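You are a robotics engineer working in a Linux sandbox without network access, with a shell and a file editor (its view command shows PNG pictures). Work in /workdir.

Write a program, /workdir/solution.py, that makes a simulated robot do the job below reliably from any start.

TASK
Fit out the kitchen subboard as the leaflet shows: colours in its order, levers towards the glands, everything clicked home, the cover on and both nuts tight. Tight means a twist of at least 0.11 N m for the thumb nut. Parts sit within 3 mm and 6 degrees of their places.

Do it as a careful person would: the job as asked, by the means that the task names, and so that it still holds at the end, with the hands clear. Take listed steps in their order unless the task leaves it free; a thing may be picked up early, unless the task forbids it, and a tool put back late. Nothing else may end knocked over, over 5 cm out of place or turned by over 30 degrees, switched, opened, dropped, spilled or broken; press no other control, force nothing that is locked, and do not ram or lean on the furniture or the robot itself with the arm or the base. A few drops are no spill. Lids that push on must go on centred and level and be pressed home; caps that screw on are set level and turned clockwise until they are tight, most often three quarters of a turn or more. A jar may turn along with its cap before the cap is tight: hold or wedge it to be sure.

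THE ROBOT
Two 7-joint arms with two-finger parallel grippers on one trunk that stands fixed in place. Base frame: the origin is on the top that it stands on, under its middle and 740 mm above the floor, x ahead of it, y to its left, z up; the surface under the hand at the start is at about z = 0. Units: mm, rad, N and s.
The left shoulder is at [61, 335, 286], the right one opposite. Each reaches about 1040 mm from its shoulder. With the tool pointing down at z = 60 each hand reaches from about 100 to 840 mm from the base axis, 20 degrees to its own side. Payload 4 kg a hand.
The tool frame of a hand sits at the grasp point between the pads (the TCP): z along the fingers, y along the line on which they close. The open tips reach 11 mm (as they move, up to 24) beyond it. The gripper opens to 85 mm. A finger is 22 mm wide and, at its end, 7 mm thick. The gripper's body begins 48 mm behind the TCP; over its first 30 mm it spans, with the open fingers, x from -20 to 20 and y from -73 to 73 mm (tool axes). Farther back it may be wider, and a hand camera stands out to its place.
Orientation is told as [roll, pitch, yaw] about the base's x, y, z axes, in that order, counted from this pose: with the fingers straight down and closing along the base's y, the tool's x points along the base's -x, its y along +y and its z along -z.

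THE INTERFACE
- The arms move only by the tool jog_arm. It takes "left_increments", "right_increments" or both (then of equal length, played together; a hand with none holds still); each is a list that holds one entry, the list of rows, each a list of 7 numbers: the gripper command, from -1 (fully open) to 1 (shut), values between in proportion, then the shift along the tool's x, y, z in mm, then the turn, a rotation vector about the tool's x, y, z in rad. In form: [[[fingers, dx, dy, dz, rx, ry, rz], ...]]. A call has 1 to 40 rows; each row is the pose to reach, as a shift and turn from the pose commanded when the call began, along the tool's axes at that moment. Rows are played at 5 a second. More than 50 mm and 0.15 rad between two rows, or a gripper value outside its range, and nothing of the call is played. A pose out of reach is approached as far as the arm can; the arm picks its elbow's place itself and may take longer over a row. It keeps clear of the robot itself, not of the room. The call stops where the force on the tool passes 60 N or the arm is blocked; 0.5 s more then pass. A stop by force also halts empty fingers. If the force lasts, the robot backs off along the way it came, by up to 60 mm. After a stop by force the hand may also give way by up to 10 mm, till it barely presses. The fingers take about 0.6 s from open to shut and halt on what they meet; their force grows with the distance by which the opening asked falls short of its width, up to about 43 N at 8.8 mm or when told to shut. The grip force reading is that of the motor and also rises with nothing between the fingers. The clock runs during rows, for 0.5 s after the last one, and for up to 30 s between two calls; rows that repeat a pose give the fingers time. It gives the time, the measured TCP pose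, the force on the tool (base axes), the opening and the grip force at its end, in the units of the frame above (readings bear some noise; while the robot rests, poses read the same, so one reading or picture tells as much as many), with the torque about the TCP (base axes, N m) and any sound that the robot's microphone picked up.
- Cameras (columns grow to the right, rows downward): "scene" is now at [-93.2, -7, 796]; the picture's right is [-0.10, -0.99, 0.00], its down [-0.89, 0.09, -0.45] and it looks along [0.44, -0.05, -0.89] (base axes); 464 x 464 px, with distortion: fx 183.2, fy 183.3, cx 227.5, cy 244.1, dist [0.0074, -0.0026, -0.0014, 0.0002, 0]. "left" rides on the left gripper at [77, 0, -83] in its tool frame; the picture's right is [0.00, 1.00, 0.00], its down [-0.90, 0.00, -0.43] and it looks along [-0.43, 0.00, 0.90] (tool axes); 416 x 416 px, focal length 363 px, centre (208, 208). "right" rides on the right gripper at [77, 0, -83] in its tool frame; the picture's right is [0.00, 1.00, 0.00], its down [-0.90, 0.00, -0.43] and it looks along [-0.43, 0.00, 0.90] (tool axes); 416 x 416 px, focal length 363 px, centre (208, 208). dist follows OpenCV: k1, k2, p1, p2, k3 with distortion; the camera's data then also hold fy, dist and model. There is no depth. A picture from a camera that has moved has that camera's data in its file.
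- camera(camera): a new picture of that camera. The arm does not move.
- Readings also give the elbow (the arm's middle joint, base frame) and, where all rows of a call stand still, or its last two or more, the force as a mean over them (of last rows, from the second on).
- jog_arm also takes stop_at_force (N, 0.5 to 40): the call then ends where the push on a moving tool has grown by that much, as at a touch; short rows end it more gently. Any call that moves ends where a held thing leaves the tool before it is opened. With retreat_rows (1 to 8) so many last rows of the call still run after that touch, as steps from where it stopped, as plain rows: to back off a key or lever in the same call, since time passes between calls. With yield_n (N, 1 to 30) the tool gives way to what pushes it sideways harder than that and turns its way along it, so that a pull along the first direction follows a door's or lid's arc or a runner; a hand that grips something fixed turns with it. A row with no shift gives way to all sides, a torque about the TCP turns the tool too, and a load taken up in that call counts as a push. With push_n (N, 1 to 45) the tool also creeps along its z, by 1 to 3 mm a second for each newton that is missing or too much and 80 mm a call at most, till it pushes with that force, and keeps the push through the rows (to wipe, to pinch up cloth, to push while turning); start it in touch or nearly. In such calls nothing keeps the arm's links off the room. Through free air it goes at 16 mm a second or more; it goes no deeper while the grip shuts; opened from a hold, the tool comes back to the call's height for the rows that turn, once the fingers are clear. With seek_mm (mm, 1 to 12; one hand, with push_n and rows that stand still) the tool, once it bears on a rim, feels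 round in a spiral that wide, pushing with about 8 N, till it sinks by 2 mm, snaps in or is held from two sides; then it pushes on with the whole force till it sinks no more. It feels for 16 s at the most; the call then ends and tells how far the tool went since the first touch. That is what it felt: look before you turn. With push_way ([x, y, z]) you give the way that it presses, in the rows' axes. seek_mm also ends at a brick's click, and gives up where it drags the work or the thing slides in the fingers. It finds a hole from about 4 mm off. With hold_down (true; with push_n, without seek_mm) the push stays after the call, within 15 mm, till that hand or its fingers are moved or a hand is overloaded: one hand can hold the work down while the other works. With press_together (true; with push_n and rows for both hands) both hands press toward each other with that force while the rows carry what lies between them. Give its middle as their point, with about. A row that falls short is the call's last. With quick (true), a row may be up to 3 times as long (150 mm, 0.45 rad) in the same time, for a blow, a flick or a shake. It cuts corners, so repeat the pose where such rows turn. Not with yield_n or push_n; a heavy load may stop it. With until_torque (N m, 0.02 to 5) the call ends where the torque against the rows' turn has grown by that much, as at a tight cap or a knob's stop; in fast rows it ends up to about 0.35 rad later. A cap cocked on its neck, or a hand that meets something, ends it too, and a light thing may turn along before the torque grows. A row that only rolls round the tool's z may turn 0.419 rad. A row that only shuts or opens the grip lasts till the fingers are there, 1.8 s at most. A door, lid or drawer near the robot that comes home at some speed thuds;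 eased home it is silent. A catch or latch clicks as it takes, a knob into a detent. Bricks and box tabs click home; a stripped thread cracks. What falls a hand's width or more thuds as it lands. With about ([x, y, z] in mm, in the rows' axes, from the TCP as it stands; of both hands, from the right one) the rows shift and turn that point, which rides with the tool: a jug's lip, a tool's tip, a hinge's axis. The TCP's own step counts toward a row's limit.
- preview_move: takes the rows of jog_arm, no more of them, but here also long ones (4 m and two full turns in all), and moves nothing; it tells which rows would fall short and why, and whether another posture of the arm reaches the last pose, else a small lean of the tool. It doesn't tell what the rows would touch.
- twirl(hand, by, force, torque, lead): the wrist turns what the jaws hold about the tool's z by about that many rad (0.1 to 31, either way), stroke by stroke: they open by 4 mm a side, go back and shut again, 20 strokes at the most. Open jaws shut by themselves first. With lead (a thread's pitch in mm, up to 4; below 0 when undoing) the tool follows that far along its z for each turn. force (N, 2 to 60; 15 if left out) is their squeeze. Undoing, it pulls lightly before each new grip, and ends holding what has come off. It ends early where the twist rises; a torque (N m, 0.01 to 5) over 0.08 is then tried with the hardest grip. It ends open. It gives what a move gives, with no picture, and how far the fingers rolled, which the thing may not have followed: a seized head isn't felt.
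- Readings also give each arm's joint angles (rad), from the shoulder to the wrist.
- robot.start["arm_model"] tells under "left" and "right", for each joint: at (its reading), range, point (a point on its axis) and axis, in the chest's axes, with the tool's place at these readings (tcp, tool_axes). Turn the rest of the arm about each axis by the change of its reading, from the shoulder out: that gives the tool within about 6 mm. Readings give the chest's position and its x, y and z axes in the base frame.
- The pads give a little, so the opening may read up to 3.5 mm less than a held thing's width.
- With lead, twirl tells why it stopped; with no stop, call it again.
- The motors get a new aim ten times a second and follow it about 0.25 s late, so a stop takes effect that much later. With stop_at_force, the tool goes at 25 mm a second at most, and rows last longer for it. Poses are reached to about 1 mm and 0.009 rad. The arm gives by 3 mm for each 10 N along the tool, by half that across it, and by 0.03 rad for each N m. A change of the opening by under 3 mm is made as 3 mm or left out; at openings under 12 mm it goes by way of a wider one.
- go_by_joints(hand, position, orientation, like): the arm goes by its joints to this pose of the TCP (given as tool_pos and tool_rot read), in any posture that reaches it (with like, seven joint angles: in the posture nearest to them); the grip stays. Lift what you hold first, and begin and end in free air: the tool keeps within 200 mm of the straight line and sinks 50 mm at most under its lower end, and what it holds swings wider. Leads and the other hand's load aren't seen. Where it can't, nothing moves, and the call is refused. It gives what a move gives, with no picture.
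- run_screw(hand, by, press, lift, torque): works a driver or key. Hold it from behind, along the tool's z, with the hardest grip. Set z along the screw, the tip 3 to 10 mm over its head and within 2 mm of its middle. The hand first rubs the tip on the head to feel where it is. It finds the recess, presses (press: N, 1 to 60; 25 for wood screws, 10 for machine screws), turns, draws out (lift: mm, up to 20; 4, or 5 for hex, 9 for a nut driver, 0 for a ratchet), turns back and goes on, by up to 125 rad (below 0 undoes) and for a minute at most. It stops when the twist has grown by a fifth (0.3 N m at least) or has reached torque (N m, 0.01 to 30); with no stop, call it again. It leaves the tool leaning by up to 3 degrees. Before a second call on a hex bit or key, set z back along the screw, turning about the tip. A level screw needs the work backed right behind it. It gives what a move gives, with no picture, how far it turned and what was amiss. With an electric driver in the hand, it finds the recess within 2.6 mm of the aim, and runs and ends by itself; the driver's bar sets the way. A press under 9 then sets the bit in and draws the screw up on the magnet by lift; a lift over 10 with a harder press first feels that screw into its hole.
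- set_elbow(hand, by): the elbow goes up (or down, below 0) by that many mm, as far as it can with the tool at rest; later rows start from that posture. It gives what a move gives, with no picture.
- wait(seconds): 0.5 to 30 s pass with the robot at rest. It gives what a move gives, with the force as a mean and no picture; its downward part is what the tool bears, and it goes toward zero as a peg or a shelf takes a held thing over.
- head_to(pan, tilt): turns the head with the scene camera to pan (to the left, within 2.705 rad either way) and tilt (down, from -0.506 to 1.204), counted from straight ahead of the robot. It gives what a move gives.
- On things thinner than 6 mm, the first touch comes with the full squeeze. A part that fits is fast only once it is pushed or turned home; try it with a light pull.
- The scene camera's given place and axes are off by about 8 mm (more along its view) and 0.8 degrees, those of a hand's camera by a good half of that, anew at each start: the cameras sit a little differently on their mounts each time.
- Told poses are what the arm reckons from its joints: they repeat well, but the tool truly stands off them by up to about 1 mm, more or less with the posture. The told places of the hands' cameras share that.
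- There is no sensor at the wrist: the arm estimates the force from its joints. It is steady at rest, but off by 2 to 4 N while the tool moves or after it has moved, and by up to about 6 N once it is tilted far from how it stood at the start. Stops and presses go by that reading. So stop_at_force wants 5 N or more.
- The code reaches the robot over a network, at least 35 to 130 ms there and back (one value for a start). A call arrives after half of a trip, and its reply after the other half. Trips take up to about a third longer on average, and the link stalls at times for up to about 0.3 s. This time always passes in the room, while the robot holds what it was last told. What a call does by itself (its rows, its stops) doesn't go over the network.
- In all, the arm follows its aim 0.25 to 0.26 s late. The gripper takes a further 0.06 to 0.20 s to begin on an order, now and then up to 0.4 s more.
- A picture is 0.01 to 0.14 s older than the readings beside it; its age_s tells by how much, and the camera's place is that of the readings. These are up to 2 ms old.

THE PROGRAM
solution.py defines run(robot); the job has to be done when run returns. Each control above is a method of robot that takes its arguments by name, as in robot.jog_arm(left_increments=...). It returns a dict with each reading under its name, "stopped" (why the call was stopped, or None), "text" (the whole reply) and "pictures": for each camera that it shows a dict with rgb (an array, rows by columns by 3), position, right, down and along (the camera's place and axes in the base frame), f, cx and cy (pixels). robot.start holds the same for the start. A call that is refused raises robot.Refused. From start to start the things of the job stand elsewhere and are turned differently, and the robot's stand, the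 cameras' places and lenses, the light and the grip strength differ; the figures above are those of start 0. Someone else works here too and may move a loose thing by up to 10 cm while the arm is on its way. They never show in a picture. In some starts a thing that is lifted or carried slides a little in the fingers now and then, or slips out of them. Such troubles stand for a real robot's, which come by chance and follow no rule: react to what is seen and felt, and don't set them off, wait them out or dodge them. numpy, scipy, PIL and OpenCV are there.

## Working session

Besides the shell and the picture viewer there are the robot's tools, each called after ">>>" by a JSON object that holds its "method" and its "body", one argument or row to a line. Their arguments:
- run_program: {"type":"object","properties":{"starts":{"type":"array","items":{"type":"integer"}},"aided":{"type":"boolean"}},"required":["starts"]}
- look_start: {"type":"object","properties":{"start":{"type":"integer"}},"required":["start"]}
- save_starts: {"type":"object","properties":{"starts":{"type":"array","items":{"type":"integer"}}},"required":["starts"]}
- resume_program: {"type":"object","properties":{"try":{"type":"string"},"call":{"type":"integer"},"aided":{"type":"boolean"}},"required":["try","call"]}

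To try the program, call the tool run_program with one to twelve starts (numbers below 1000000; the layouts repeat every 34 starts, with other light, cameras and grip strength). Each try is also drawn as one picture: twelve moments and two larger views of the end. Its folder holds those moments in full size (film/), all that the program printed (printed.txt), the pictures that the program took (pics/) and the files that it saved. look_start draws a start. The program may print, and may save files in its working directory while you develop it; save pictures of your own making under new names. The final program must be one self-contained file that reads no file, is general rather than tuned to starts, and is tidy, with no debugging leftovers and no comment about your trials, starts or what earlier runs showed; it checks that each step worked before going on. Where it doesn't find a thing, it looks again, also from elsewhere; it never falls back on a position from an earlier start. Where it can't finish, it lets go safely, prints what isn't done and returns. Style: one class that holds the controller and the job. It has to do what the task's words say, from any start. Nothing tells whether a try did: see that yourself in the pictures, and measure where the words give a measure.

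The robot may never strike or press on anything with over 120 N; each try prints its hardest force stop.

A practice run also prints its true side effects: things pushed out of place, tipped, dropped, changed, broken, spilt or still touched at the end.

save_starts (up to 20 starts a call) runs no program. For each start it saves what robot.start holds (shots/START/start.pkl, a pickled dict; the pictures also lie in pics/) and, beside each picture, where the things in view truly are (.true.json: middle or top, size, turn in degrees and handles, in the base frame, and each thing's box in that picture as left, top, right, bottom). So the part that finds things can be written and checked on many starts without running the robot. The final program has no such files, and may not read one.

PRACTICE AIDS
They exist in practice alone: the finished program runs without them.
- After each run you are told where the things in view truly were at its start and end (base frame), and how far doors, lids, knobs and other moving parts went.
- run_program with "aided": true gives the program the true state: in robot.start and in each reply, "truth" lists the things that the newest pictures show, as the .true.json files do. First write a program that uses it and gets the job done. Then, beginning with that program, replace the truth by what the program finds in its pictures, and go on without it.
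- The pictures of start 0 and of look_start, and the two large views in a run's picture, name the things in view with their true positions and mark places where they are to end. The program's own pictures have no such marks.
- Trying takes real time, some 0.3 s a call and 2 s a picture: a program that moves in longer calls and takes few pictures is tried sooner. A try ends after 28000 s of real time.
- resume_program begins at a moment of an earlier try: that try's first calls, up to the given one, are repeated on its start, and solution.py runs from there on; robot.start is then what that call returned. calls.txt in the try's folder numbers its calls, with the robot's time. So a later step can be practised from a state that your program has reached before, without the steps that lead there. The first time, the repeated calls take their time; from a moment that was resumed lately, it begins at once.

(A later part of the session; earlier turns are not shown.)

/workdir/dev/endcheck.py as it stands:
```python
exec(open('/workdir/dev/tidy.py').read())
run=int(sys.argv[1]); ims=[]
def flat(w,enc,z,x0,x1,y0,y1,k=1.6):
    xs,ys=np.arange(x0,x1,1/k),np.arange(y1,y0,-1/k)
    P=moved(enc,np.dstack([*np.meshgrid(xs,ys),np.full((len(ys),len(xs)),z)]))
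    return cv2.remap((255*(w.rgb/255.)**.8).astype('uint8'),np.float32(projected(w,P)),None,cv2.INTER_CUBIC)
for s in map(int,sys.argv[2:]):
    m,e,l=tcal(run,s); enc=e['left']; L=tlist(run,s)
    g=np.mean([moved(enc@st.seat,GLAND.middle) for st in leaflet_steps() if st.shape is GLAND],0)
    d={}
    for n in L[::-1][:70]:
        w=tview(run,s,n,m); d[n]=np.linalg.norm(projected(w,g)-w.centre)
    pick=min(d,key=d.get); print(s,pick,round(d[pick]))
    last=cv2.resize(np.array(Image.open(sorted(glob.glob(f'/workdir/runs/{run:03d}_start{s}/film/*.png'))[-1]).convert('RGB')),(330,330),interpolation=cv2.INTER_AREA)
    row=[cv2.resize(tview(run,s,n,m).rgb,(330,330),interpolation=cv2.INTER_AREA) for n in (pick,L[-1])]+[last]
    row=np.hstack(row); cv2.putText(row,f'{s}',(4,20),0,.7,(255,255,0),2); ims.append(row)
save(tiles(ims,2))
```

View /tmp/e1.png

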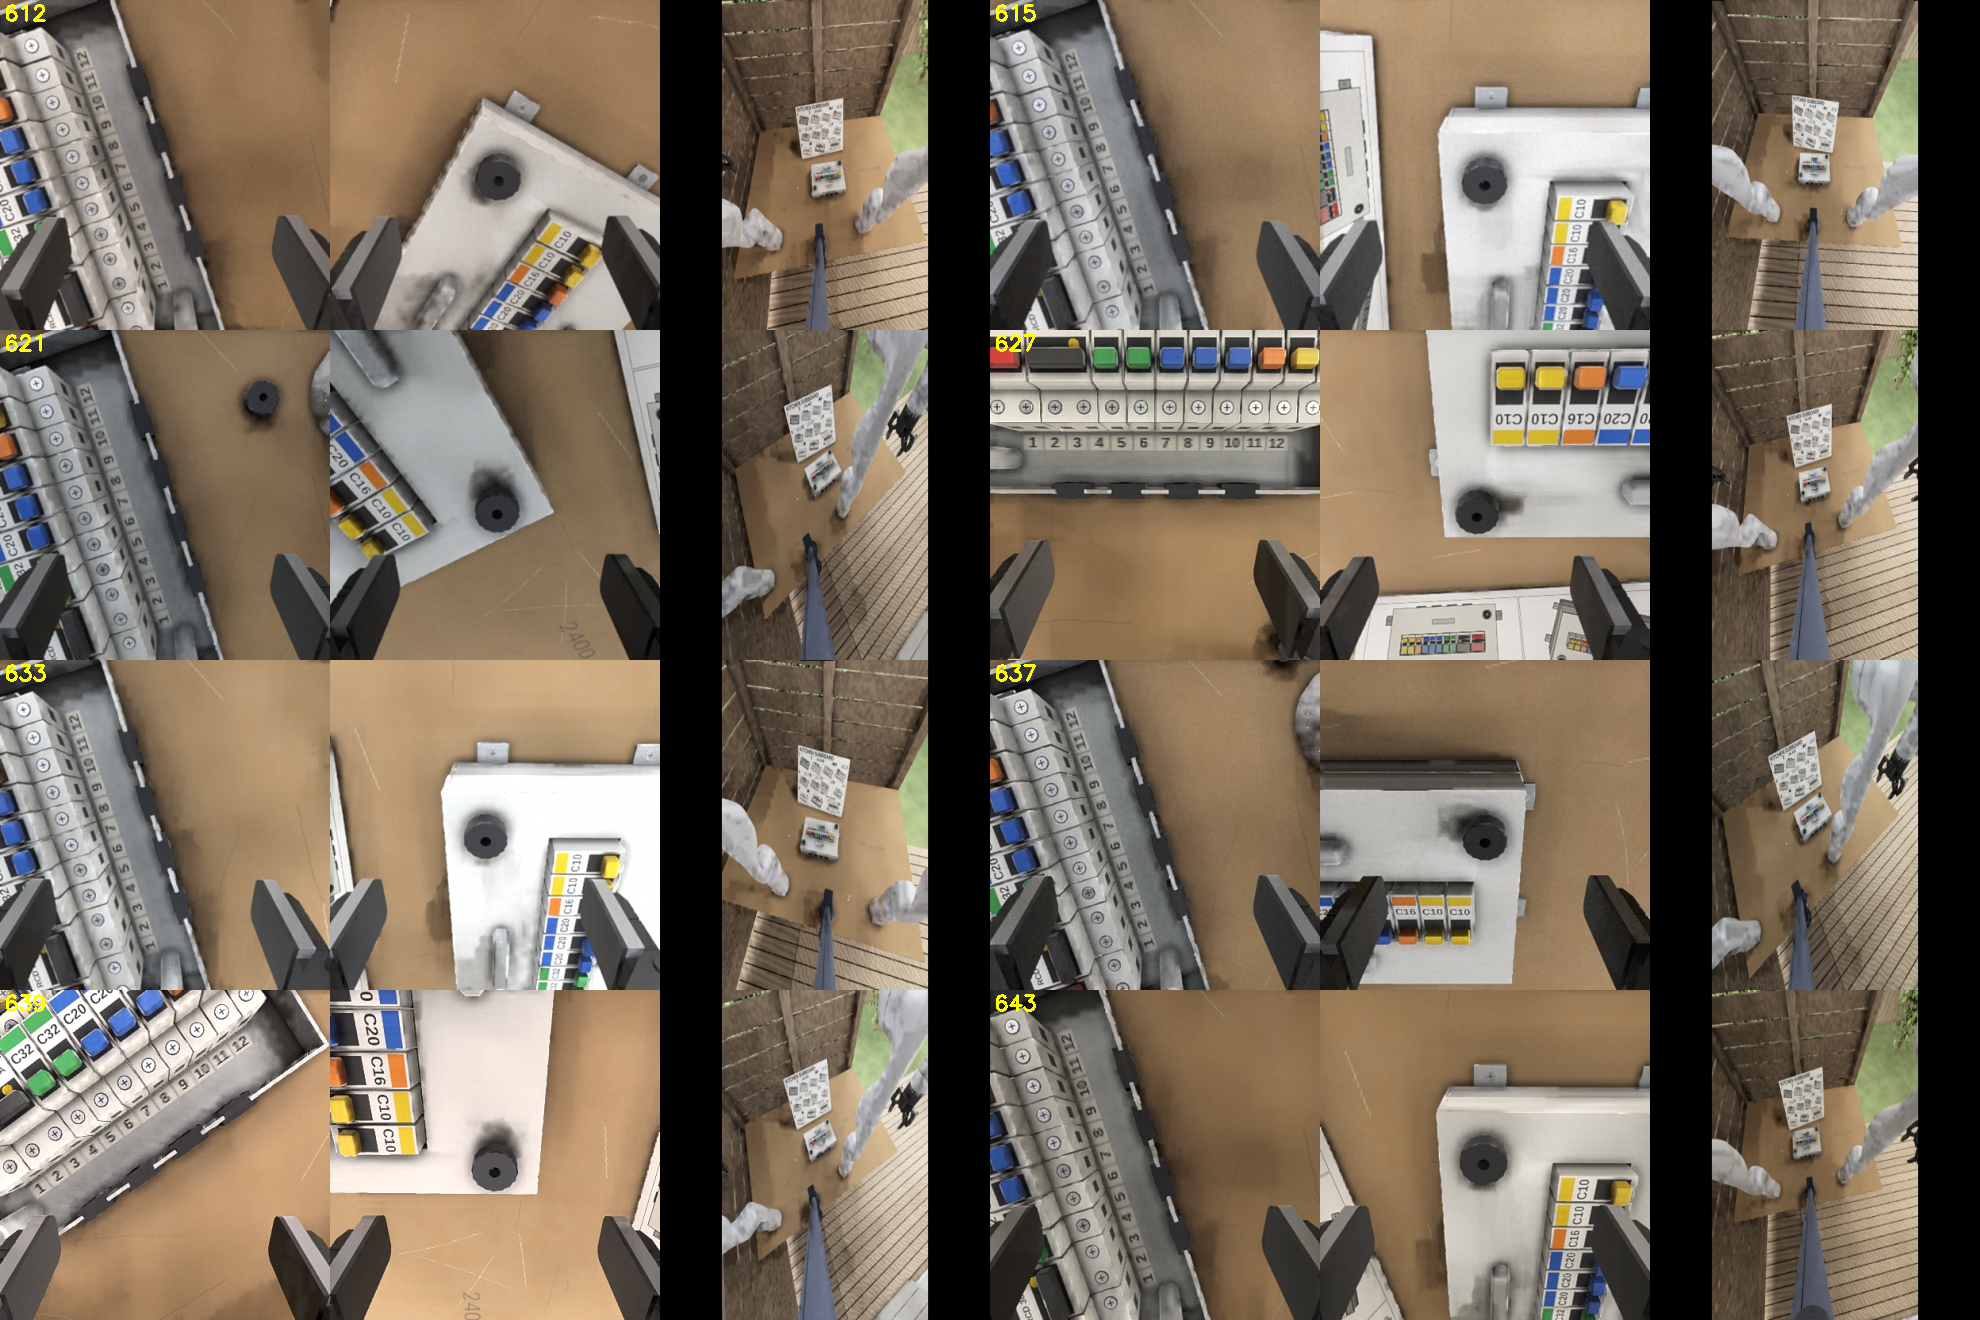

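View /tmp/e2.png

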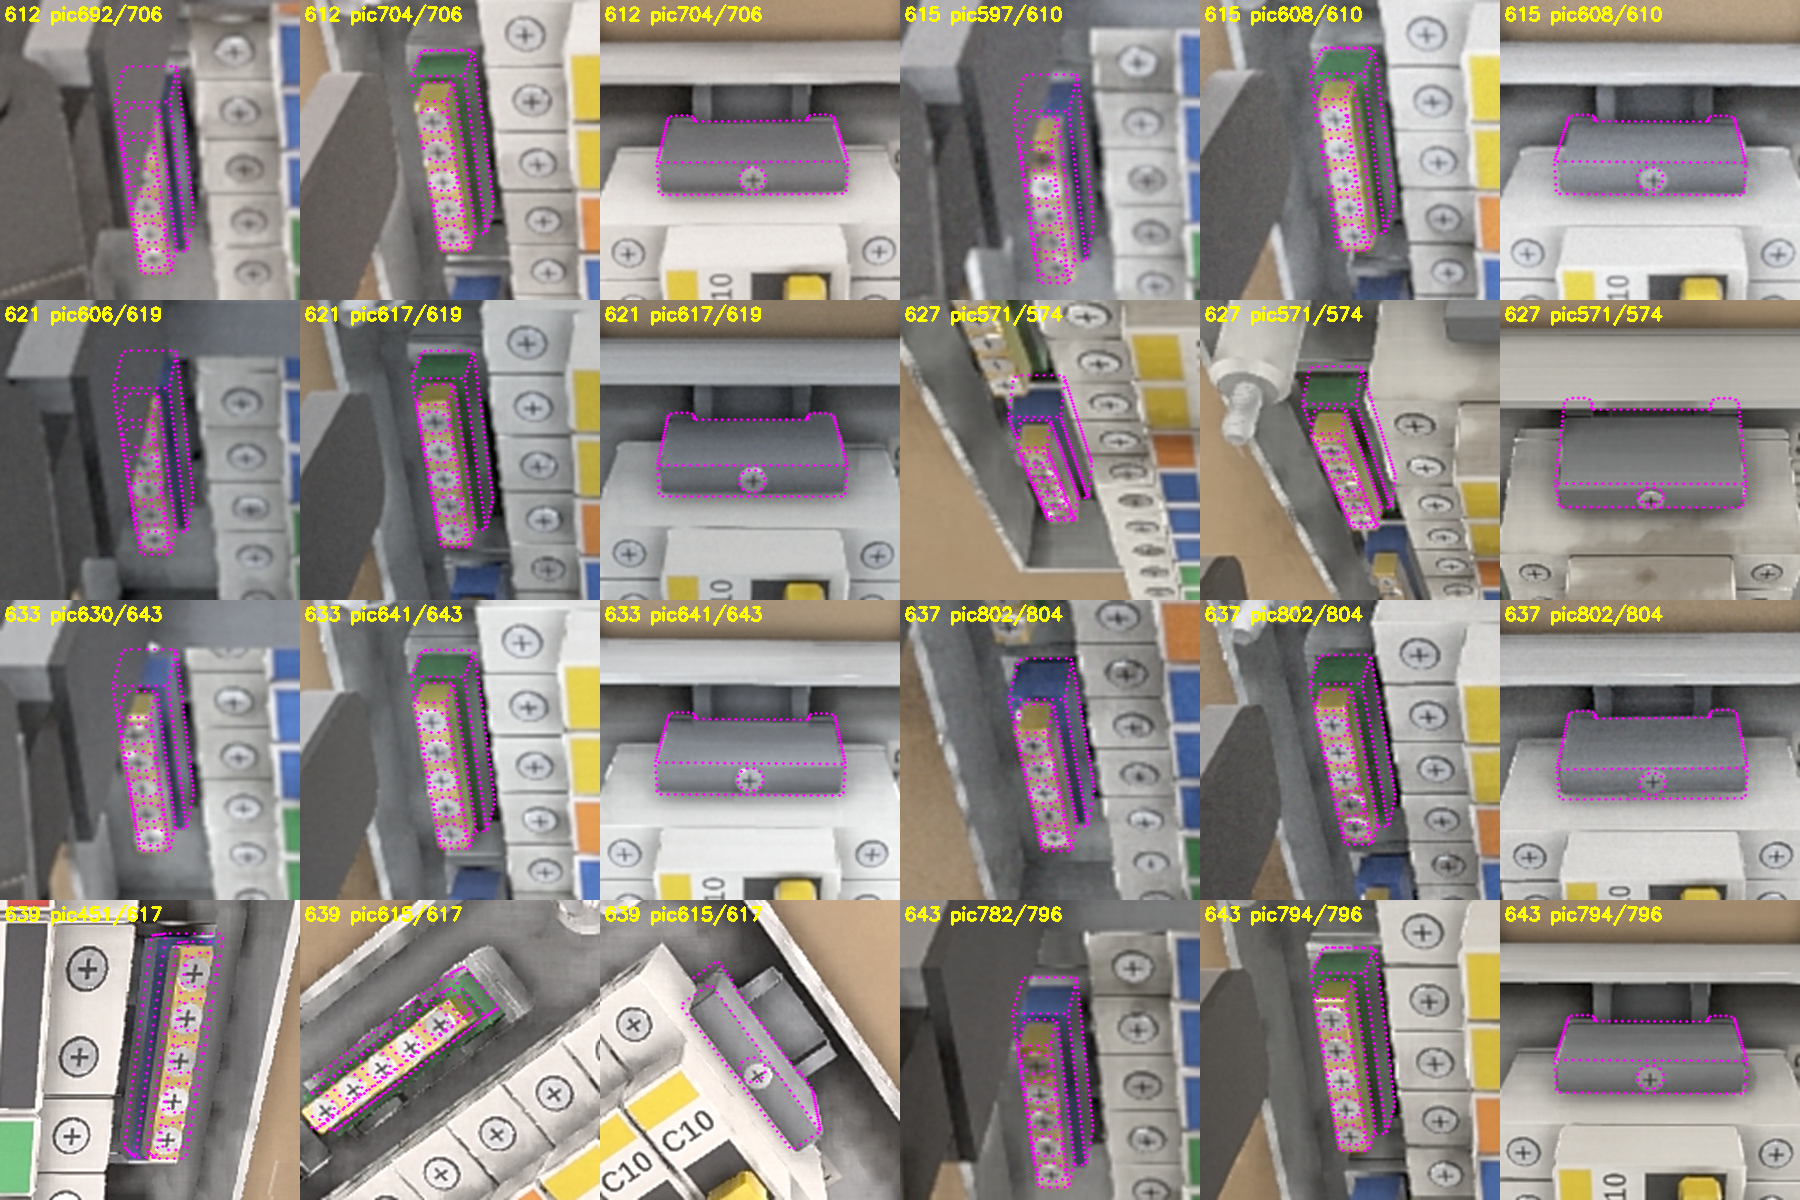

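>>> {"method": "run_program", "body": {
  "starts": [653,657,660,662,665,672,675,679],
  "aided": false
}}

```text
start 653: the program ran to its end; ended at 2023 s after 734 calls; force stops 0; side effects: none; picture: runs/042_start653/film.png
truly, at the start (base frame, mm): cable gland middle [123.0, 134.0, 10.0], turned 45.0 degrees; cable gland middle [455.0, 136.0, 10.0], turned -113.0 degrees; cable gland middle [178.0, 183.0, 10.0], turned -153.0 degrees; cable gland middle [448.0, -28.0, 10.0], turned -119.0 degrees; board cover middle [306.0, -355.0, 23.0], turned 81.0 degrees; red main switch middle [607.0, 330.0, 18.0], turned -60.0 degrees; black safety module middle [469.0, 619.0, 18.0], turned 42.0 degrees; green breaker middle [367.0, 414.0, 38.0], turned -99.0 degrees; green breaker middle [169.0, 353.0, 38.0], turned -100.0 degrees; blue breaker middle [407.0, 315.0, 38.0], turned -83.0 degrees; blue breaker middle [197.0, 451.0, 38.0], turned -87.0 degrees; blue breaker middle [297.0, 349.0, 38.0], turned -69.0 degrees; orange breaker middle [227.0, 279.0, 38.0], turned -85.0 degrees; yellow breaker middle [341.0, 479.0, 38.0], turned -72.0 degrees; yellow breaker middle [254.0, 403.0, 38.0], turned -100.0 degrees; end bracket middle [647.0, 488.0, 5.0], turned 127.0 degrees
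truly, at the end (base frame, mm): cable gland middle [239.0, 79.0, 20.0], turned 90.0 degrees; cable gland middle [239.0, 121.0, 20.0], turned -90.0 degrees; board cover middle [327.0, 100.0, 53.0], turned -90.0 degrees; red main switch middle [327.0, 190.0, 45.0], turned -90.0 degrees; black safety module middle [327.0, 154.0, 45.0], turned -90.0 degrees; green breaker middle [327.0, 127.0, 45.0], turned -90.0 degrees; green breaker middle [327.0, 109.0, 45.0], turned -90.0 degrees; blue breaker middle [327.0, 73.0, 45.0], turned -90.0 degrees; blue breaker middle [327.0, 55.0, 45.0], turned -90.0 degrees; blue breaker middle [327.0, 91.0, 45.0], turned -90.0 degrees; orange breaker middle [327.0, 37.0, 45.0], turned -90.0 degrees; yellow breaker middle [327.0, 19.0, 45.0], turned -90.0 degrees; yellow breaker middle [327.0, 1.0, 45.0], turned -90.0 degrees; thumb nut middle [391.0, -16.0, 70.0], turned -72.0 degrees; thumb nut middle [263.0, 216.0, 70.0], turned 148.0 degrees
Trying again: the green bar slipped out.
Trying again: the end bracket slipped out.
Trying again: the cover slipped out.

start 657: the program ran to its end; ended at 2215 s after 770 calls; force stops 0; side effects: none; picture: runs/042_start657/film.png
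truly, at the start (base frame, mm): cable gland middle [46.0, 185.0, 10.0], turned -157.0 degrees; cable gland middle [148.0, 206.0, 10.0], turned -95.0 degrees; cable gland middle [207.0, -116.0, 10.0], turned -121.0 degrees; cable gland middle [109.0, 223.0, 10.0], turned -80.0 degrees; board cover middle [389.0, -382.0, 23.0], turned 77.0 degrees; red main switch middle [475.0, 514.0, 18.0], turned -93.0 degrees; black safety module middle [214.0, 470.0, 18.0], turned -94.0 degrees; green breaker middle [355.0, 365.0, 38.0], turned -102.0 degrees; green breaker middle [249.0, 306.0, 38.0], turned -100.0 degrees; blue breaker middle [338.0, 229.0, 38.0], turned -80.0 degrees; blue breaker middle [336.0, 452.0, 38.0], turned -92.0 degrees; blue breaker middle [390.0, 279.0, 38.0], turned -88.0 degrees; orange breaker middle [216.0, 249.0, 38.0], turned -82.0 degrees; yellow breaker middle [385.0, 408.0, 38.0], turned -92.0 degrees; yellow breaker middle [198.0, 383.0, 38.0], turned -81.0 degrees; end bracket middle [453.0, 335.0, 5.0], turned 19.0 degrees
truly, at the end (base frame, mm): board cover middle [327.0, 50.0, 53.0], turned 90.0 degrees; red main switch middle [327.0, 140.0, 45.0], turned -90.0 degrees; black safety module middle [327.0, 104.0, 45.0], turned -90.0 degrees; green breaker middle [327.0, 77.0, 45.0], turned -90.0 degrees; green breaker middle [327.0, 59.0, 45.0], turned -90.0 degrees; blue breaker middle [327.0, 41.0, 45.0], turned -90.0 degrees; blue breaker middle [327.0, 5.0, 45.0], turned -90.0 degrees; blue breaker middle [327.0, 23.0, 45.0], turned -90.0 degrees; orange breaker middle [327.0, -13.0, 45.0], turned -90.0 degrees; yellow breaker middle [327.0, -31.0, 45.0], turned -90.0 degrees; yellow breaker middle [327.0, -49.0, 45.0],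 turned -90.0 degrees; thumb nut middle [263.0, 166.0, 70.0], turned -72.0 degrees; thumb nut middle [391.0, -66.0, 70.0], turned -162.0 degrees
Trying again: the green breaker slipped out.
Trying again: the blue breaker slipped out.
Trying again: the cover slipped out.

start 660: the program ran to its end; ended at 1898 s after 718 calls; force stops 0; side effects: none; picture: runs/042_start660/film.png
truly, at the start (base frame, mm): cable gland middle [44.0, 466.0, 10.0], turned -58.0 degrees; cable gland middle [467.0, 308.0, 10.0], turned 101.0 degrees; cable gland middle [223.0, 73.0, 10.0], turned -123.0 degrees; cable gland middle [221.0, 190.0, 10.0], turned 37.0 degrees; board cover middle [367.0, -239.0, 23.0], turned 175.0 degrees; red main switch middle [671.0, 425.0, 18.0], turned 24.0 degrees; black safety module middle [32.0, 628.0, 18.0], turned 80.0 degrees; green breaker middle [450.0, 510.0, 38.0], turned -96.0 degrees; green breaker middle [214.0, 457.0, 38.0], turned -97.0 degrees; blue breaker middle [344.0, 412.0, 38.0], turned -94.0 degrees; blue breaker middle [226.0, 571.0, 38.0], turned -93.0 degrees; blue breaker middle [468.0, 412.0, 38.0], turned -69.0 degrees; orange breaker middle [165.0, 391.0, 38.0], turned -117.0 degrees; yellow breaker middle [330.0, 578.0, 38.0], turned -55.0 degrees; yellow breaker middle [248.0, 518.0, 38.0], turned -92.0 degrees; end bracket middle [179.0, 316.0, 5.0], turned -117.0 degrees
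truly, at the end (base frame, mm): cable gland middle [238.0, 137.0, 20.0], turned 91.0 degrees; cable gland middle [239.0, 179.0, 20.0], turned -89.0 degrees; board cover middle [328.0, 201.0, 53.0], turned -90.0 degrees; red main switch middle [327.0, 290.0, 45.0], turned -90.0 degrees; black safety module middle [327.0, 254.0, 45.0], turned -90.0 degrees; green breaker middle [327.0, 227.0, 45.0], turned -90.0 degrees; green breaker middle [327.0, 209.0, 45.0], turned -90.0 degrees; blue breaker middle [327.0, 173.0, 45.0], turned -90.0 degrees; blue breaker middle [327.0, 155.0, 45.0], turned -90.0 degrees; blue breaker middle [327.0, 191.0, 45.0], turned -90.0 degrees; orange breaker middle [327.0, 137.0, 45.0], turned -90.0 degrees; yellow breaker middle [327.0, 119.0, 45.0], turned -90.0 degrees; yellow breaker middle [327.0, 101.0, 45.0], turned -90.0 degrees; green earth bar middle [389.0, 158.0, 29.0], turned -90.0 degrees; thumb nut middle [391.0, 84.0, 70.0], turned -96.0 degrees; thumb nut middle [263.0, 316.0, 70.0], turned -135.0 degrees
Trying again: the end bracket couldn't be taken as planned.

start 662: the program ran to its end; ended at 2032 s after 716 calls; force stops 0; side effects: none; picture: runs/042_start662/film.png
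truly, at the start (base frame, mm): cable gland middle [437.0, 159.0, 10.0], turned -129.0 degrees; cable gland middle [44.0, -155.0, 10.0], turned -144.0 degrees; cable gland middle [221.0, -318.0, 10.0], turned -48.0 degrees; cable gland middle [153.0, 17.0, 10.0], turned 11.0 degrees; board cover middle [413.0, -551.0, 23.0], turned 52.0 degrees; red main switch middle [329.0, 373.0, 18.0], turned -63.0 degrees; black safety module middle [470.0, 234.0, 18.0], turned 90.0 degrees; green breaker middle [366.0, 204.0, 38.0], turned -87.0 degrees; green breaker middle [188.0, 155.0, 38.0], turned -80.0 degrees; blue breaker middle [334.0, 93.0, 38.0], turned -64.0 degrees; blue breaker middle [343.0, 295.0, 38.0], turned -92.0 degrees; blue breaker middle [355.0, 145.0, 38.0], turned -90.0 degrees; orange breaker middle [207.0, 96.0, 38.0], turned -105.0 degrees; yellow breaker middle [359.0, 243.0, 38.0], turned -89.0 degrees; yellow breaker middle [254.0, 257.0, 38.0], turned -91.0 degrees; end bracket middle [427.0, 85.0, 5.0], turned -170.0 degrees
truly, at the end (base frame, mm): cable gland middle [239.0, -163.0, 20.0], turned 90.0 degrees; cable gland middle [239.0, -121.0, 20.0], turned -90.0 degrees; board cover middle [327.0, -99.0, 53.0], turned 90.0 degrees; red main switch middle [327.0, -10.0, 45.0], turned -90.0 degrees; black safety module middle [327.0, -46.0, 45.0], turned -90.0 degrees; green breaker middle [327.0, -73.0, 45.0], turned -90.0 degrees; green breaker middle [327.0, -91.0, 45.0], turned -90.0 degrees; blue breaker middle [327.0, -127.0, 45.0], turned -90.0 degrees; blue breaker middle [327.0, -145.0, 45.0], turned -90.0 degrees; blue breaker middle [327.0, -109.0, 45.0], turned -90.0 degrees; orange breaker middle [327.0, -163.0, 45.0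], turned -90.0 degrees; yellow breaker middle [327.0, -199.0, 45.0], turned -90.0 degrees; yellow breaker middle [327.0, -181.0, 45.0], turned -90.0 degrees; thumb nut middle [263.0, 16.0, 70.0], turned 100.0 degrees; thumb nut middle [391.0, -216.0, 70.0], turned 70.0 degrees
Trying again: the black module couldn't be taken as planned.
Trying again: the end bracket slipped out.

start 665: the program ran to its end; ended at 2482 s after 885 calls; force stops 0; side effects: none; picture: runs/042_start665/film.png
truly, at the start (base frame, mm): cable gland middle [296.0, -89.0, 10.0], turned -30.0 degrees; cable gland middle [224.0, -183.0, 10.0], turned -60.0 degrees; cable gland middle [199.0, 41.0, 10.0], turned -94.0 degrees; cable gland middle [184.0, 115.0, 10.0], turned 109.0 degrees; board cover middle [409.0, -305.0, 23.0], turned 52.0 degrees; red main switch middle [465.0, 624.0, 18.0], turned 23.0 degrees; black safety module middle [121.0, 602.0, 18.0], turned 112.0 degrees; green breaker middle [361.0, 412.0, 38.0], turned -86.0 degrees; green breaker middle [175.0, 354.0, 38.0], turned -96.0 degrees; blue breaker middle [373.0, 306.0, 38.0], turned -85.0 degrees; blue breaker middle [249.0, 492.0, 38.0], turned -94.0 degrees; blue breaker middle [391.0, 367.0, 38.0], turned -79.0 degrees; orange breaker middle [115.0, 187.0, 38.0], turned -54.0 degrees; yellow breaker middle [352.0, 459.0, 38.0], turned -83.0 degrees; yellow breaker middle [165.0, 402.0, 38.0], turned -107.0 degrees; end bracket middle [279.0, 303.0, 5.0], turned 64.0 degrees
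truly, at the end (base frame, mm): cable gland middle [239.0, 121.0, 20.0], turned -90.0 degrees; board cover middle [328.0, 99.0, 53.0], turned -90.0 degrees; red main switch middle [327.0, 190.0, 45.0], turned -90.0 degrees; black safety module middle [327.0, 154.0, 45.0], turned -90.0 degrees; green breaker middle [327.0, 127.0, 45.0], turned -90.0 degrees; green breaker middle [327.0, 109.0, 45.0], turned -90.0 degrees; blue breaker middle [327.0, 91.0, 45.0], turned -90.0 degrees; blue breaker middle [327.0, 73.0, 45.0], turned -90.0 degrees; blue breaker middle [327.0, 55.0, 45.0], turned -90.0 degrees; orange breaker middle [327.0, 37.0, 45.0], turned -90.0 degrees; yellow breaker middle [327.0, 19.0, 45.0], turned -90.0 degrees; yellow breaker middle [327.0, 1.0, 45.0], turned -90.0 degrees; thumb nut middle [263.0, 216.0, 70.0], turned 136.0 degrees; thumb nut middle [391.0, -16.0, 70.0], turned 122.0 degrees
Trying again: the blue bar slipped out.
Trying again: the blue bar slipped out.
Trying again: the green breaker slipped out.
Trying again: the blue breaker slipped out.
Trying again: the thumb nut slipped out.

start 672: the program ran to its end; ended at 1939 s after 693 calls; force stops 0; side effects: none; picture: runs/042_start672/film.png
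truly, at the start (base frame, mm): cable gland middle [251.0, -319.0, 10.0], turned 83.0 degrees; cable gland middle [86.0, -43.0, 10.0], turned 107.0 degrees; cable gland middle [422.0, -275.0, 10.0], turned -169.0 degrees; cable gland middle [343.0, 56.0, 10.0], turned 52.0 degrees; board cover middle [306.0, -477.0, 23.0], turned -17.0 degrees; red main switch middle [432.0, 361.0, 18.0], turned 132.0 degrees; black safety module middle [335.0, 416.0, 18.0], turned 94.0 degrees; green breaker middle [337.0, 215.0, 38.0], turned -103.0 degrees; green breaker middle [104.0, 85.0, 38.0], turned -50.0 degrees; blue breaker middle [362.0, 110.0, 38.0], turned -108.0 degrees; blue breaker middle [162.0, 253.0, 38.0], turned -94.0 degrees; blue breaker middle [447.0, 175.0, 38.0], turned -70.0 degrees; orange breaker middle [225.0, 110.0, 38.0], turned -87.0 degrees; yellow breaker middle [372.0, 269.0, 38.0], turned -91.0 degrees; yellow breaker middle [218.0, 158.0, 38.0], turned -84.0 degrees; end bracket middle [453.0, -140.0, 5.0], turned -156.0 degrees
truly, at the end (base frame, mm): cable gland middle [239.0, -121.0, 20.0], turned 90.0 degrees; cable gland middle [239.0, -163.0, 20.0], turned -90.0 degrees; board cover middle [327.0, -101.0, 53.0], turned 90.0 degrees; red main switch middle [327.0, -10.0, 45.0], turned -90.0 degrees; black safety module middle [327.0, -46.0, 45.0], turned -90.0 degrees; green breaker middle [327.0, -73.0, 45.0], turned -90.0 degrees; green breaker middle [327.0, -91.0, 45.0], turned -90.0 degrees; blue breaker middle [327.0, -109.0, 45.0], turned -90.0 degrees; blue breaker middle [327.0, -145.0, 45.0], turned -90.0 degrees; blue breaker middle [327.0, -127.0, 45.0], turned -90.0 degrees; orange breaker middle [327.0, -163.0,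 45.0], turned -90.0 degrees; yellow breaker middle [327.0, -199.0, 45.0], turned -90.0 degrees; yellow breaker middle [327.0, -181.0, 45.0], turned -90.0 degrees; end bracket middle [327.0, -213.0, 24.0], turned -90.0 degrees; thumb nut middle [391.0, -216.0, 70.0], turned 97.0 degrees; thumb nut middle [263.0, 16.0, 70.0], turned 43.0 degrees
Trying again: the black module slipped out.
Trying again: the blue breaker slipped out.
Trying again: the blue breaker couldn't be taken as planned.
Trying again: the orange breaker slipped out.

start 675: the program ran to its end; ended at 2003 s after 746 calls; force stops 0; side effects: none; picture: runs/042_start675/film.png
truly, at the start (base frame, mm): cable gland middle [194.0, -265.0, 10.0], turned 165.0 degrees; cable gland middle [169.0, 114.0, 10.0], turned -123.0 degrees; cable gland middle [237.0, -411.0, 10.0], turned 66.0 degrees; board cover middle [337.0, -609.0, 23.0], turned -72.0 degrees; red main switch middle [366.0, 338.0, 18.0], turned 47.0 degrees; black safety module middle [515.0, 179.0, 18.0], turned -5.0 degrees; green breaker middle [378.0, 108.0, 38.0], turned -74.0 degrees; green breaker middle [162.0, -78.0, 38.0], turned -91.0 degrees; blue breaker middle [425.0, -23.0, 38.0], turned -106.0 degrees; blue breaker middle [269.0, 206.0, 38.0], turned -84.0 degrees; blue breaker middle [352.0, 49.0, 38.0], turned -92.0 degrees; orange breaker middle [223.0, -3.0, 38.0], turned -105.0 degrees; yellow breaker middle [374.0, 208.0, 38.0], turned -77.0 degrees; yellow breaker middle [263.0, 122.0, 38.0], turned -97.0 degrees; end bracket middle [446.0, -112.0, 5.0], turned -28.0 degrees; blue neutral bar middle [188.0, 330.0, 7.0], turned 118.0 degrees
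truly, at the end (base frame, mm): cable gland middle [239.0, -263.0, 20.0], turned 90.0 degrees; cable gland middle [238.0, -137.0, 20.0], turned 90.0 degrees; cable gland middle [238.0, -178.0, 20.0], turned -90.0 degrees; cable gland middle [239.0, -221.0, 20.0], turned -90.0 degrees; board cover middle [327.0, -199.0, 53.0], turned -90.0 degrees; red main switch middle [327.0, -110.0, 45.0], turned -90.0 degrees; black safety module middle [327.0, -146.0, 45.0], turned -90.0 degrees; green breaker middle [327.0, -191.0, 45.0], turned -90.0 degrees; green breaker middle [327.0, -173.0, 45.0], turned -90.0 degrees; blue breaker middle [327.0, -209.0, 45.0], turned -89.0 degrees; blue breaker middle [327.0, -245.0, 45.0], turned -90.0 degrees; blue breaker middle [327.0, -227.0, 45.0], turned -89.0 degrees; orange breaker middle [327.0, -263.0, 45.0], turned -90.0 degrees; yellow breaker middle [327.0, -281.0, 45.0], turned -90.0 degrees; yellow breaker middle [327.0, -299.0, 45.0], turned -90.0 degrees; thumb nut middle [263.0, -84.0, 70.0], turned -61.0 degrees
Trying again: the green bar has slid in the fingers.
Trying again: the gland couldn't be taken as planned.
Trying again: the gland couldn't be taken as planned.
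Trying again: the fingers missed the gland.
Trying again: the end bracket couldn't be taken as planned.

start 679: the program ran to its end; ended at 2045 s after 745 calls; force stops 0; side effects: none; picture: runs/042_start679/film.png
truly, at the start (base frame, mm): cable gland middle [66.0, 200.0, 10.0], turned 171.0 degrees; cable gland middle [404.0, -86.0, 10.0], turned 117.0 degrees; cable gland middle [192.0, 179.0, 10.0], turned -14.0 degrees; cable gland middle [131.0, -13.0, 10.0], turned 50.0 degrees; board cover middle [307.0, -317.0, 23.0], turned -81.0 degrees; red main switch middle [345.0, 627.0, 18.0], turned 83.0 degrees; black safety module middle [589.0, 561.0, 18.0], turned -73.0 degrees; green breaker middle [420.0, 409.0, 38.0], turned -101.0 degrees; green breaker middle [204.0, 348.0, 38.0], turned -90.0 degrees; blue breaker middle [445.0, 269.0, 38.0], turned -109.0 degrees; blue breaker middle [172.0, 438.0, 38.0], turned -84.0 degrees; blue breaker middle [433.0, 352.0, 38.0], turned -100.0 degrees; orange breaker middle [251.0, 286.0, 38.0], turned -82.0 degrees; yellow breaker middle [335.0, 484.0, 38.0], turned -91.0 degrees; yellow breaker middle [307.0, 378.0, 38.0], turned -86.0 degrees; end bracket middle [612.0, 327.0, 5.0], turned 14.0 degrees
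truly, at the end (base frame, mm): cable gland middle [239.0, 79.0, 20.0], turned -90.0 degrees; cable gland middle [239.0, 121.0, 20.0], turned -90.0 degrees; cable gland middle [239.0, 164.0, 20.0], turned 90.0 degrees; cable gland middle [239.0, 37.0, 20.0], turned 90.0 degrees; board cover middle [327.0, 101.0, 53.0], turned 90.0 degrees; red main switch middle [327.0, 190.0, 45.0], turned -90.0 degrees; black safety module middle [327.0, 154.0, 45.0], turned -90.0 degrees; green breaker middle [327.0, 127.0, 45.0], turned -90.0 degrees; green breaker middle [327.0, 109.0, 45.0], turned -90.0 degrees; blue breaker middle [327.0, 91.0, 45.0], turned -90.0 degrees; blue breaker middle [327.0, 55.0, 45.0], turned -90.0 degrees; blue breaker middle [327.0, 73.0, 45.0], turned -90.0 degrees; orange breaker middle [327.0, 37.0, 45.0], turned -90.0 degrees; yellow breaker middle [327.0, 19.0, 45.0], turned -90.0 degrees; yellow breaker middle [327.0, 1.0, 45.0], turned -90.0 degrees; thumb nut middle [263.0, 216.0, 70.0], turned 132.0 degrees
Trying again: the fingers missed the blue bar.
Trying again: the green breaker couldn't be taken as planned.
```

```bash
cd /workdir/dev; export OMP_NUM_THREADS=1; S="653 657 660 662 665 672 675 679"; python3 endcheck.py 042 $S; cp /tmp/a.png /tmp/e1.png; python3 endcheck2.py 042 $S; cp /tmp/a.png /tmp/e2.png; cmp /workdir/solution.py /workdir/runs/042_start653/solution.py && echo same; ls /workdir/runs | tail -20
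```

```text
653 703 10
657 728 12
660 692 6
662 682 7
665 829 3
672 650 6
675 689 10
679 699 7
same
038_start533
038_start534
039_start525
040_start525
041_start612
041_start615
041_start621
041_start627
041_start633
041_start637
041_start639
041_start643
042_start653
042_start657
042_start660
042_start662
042_start665
042_start672
042_start675
042_start679
```

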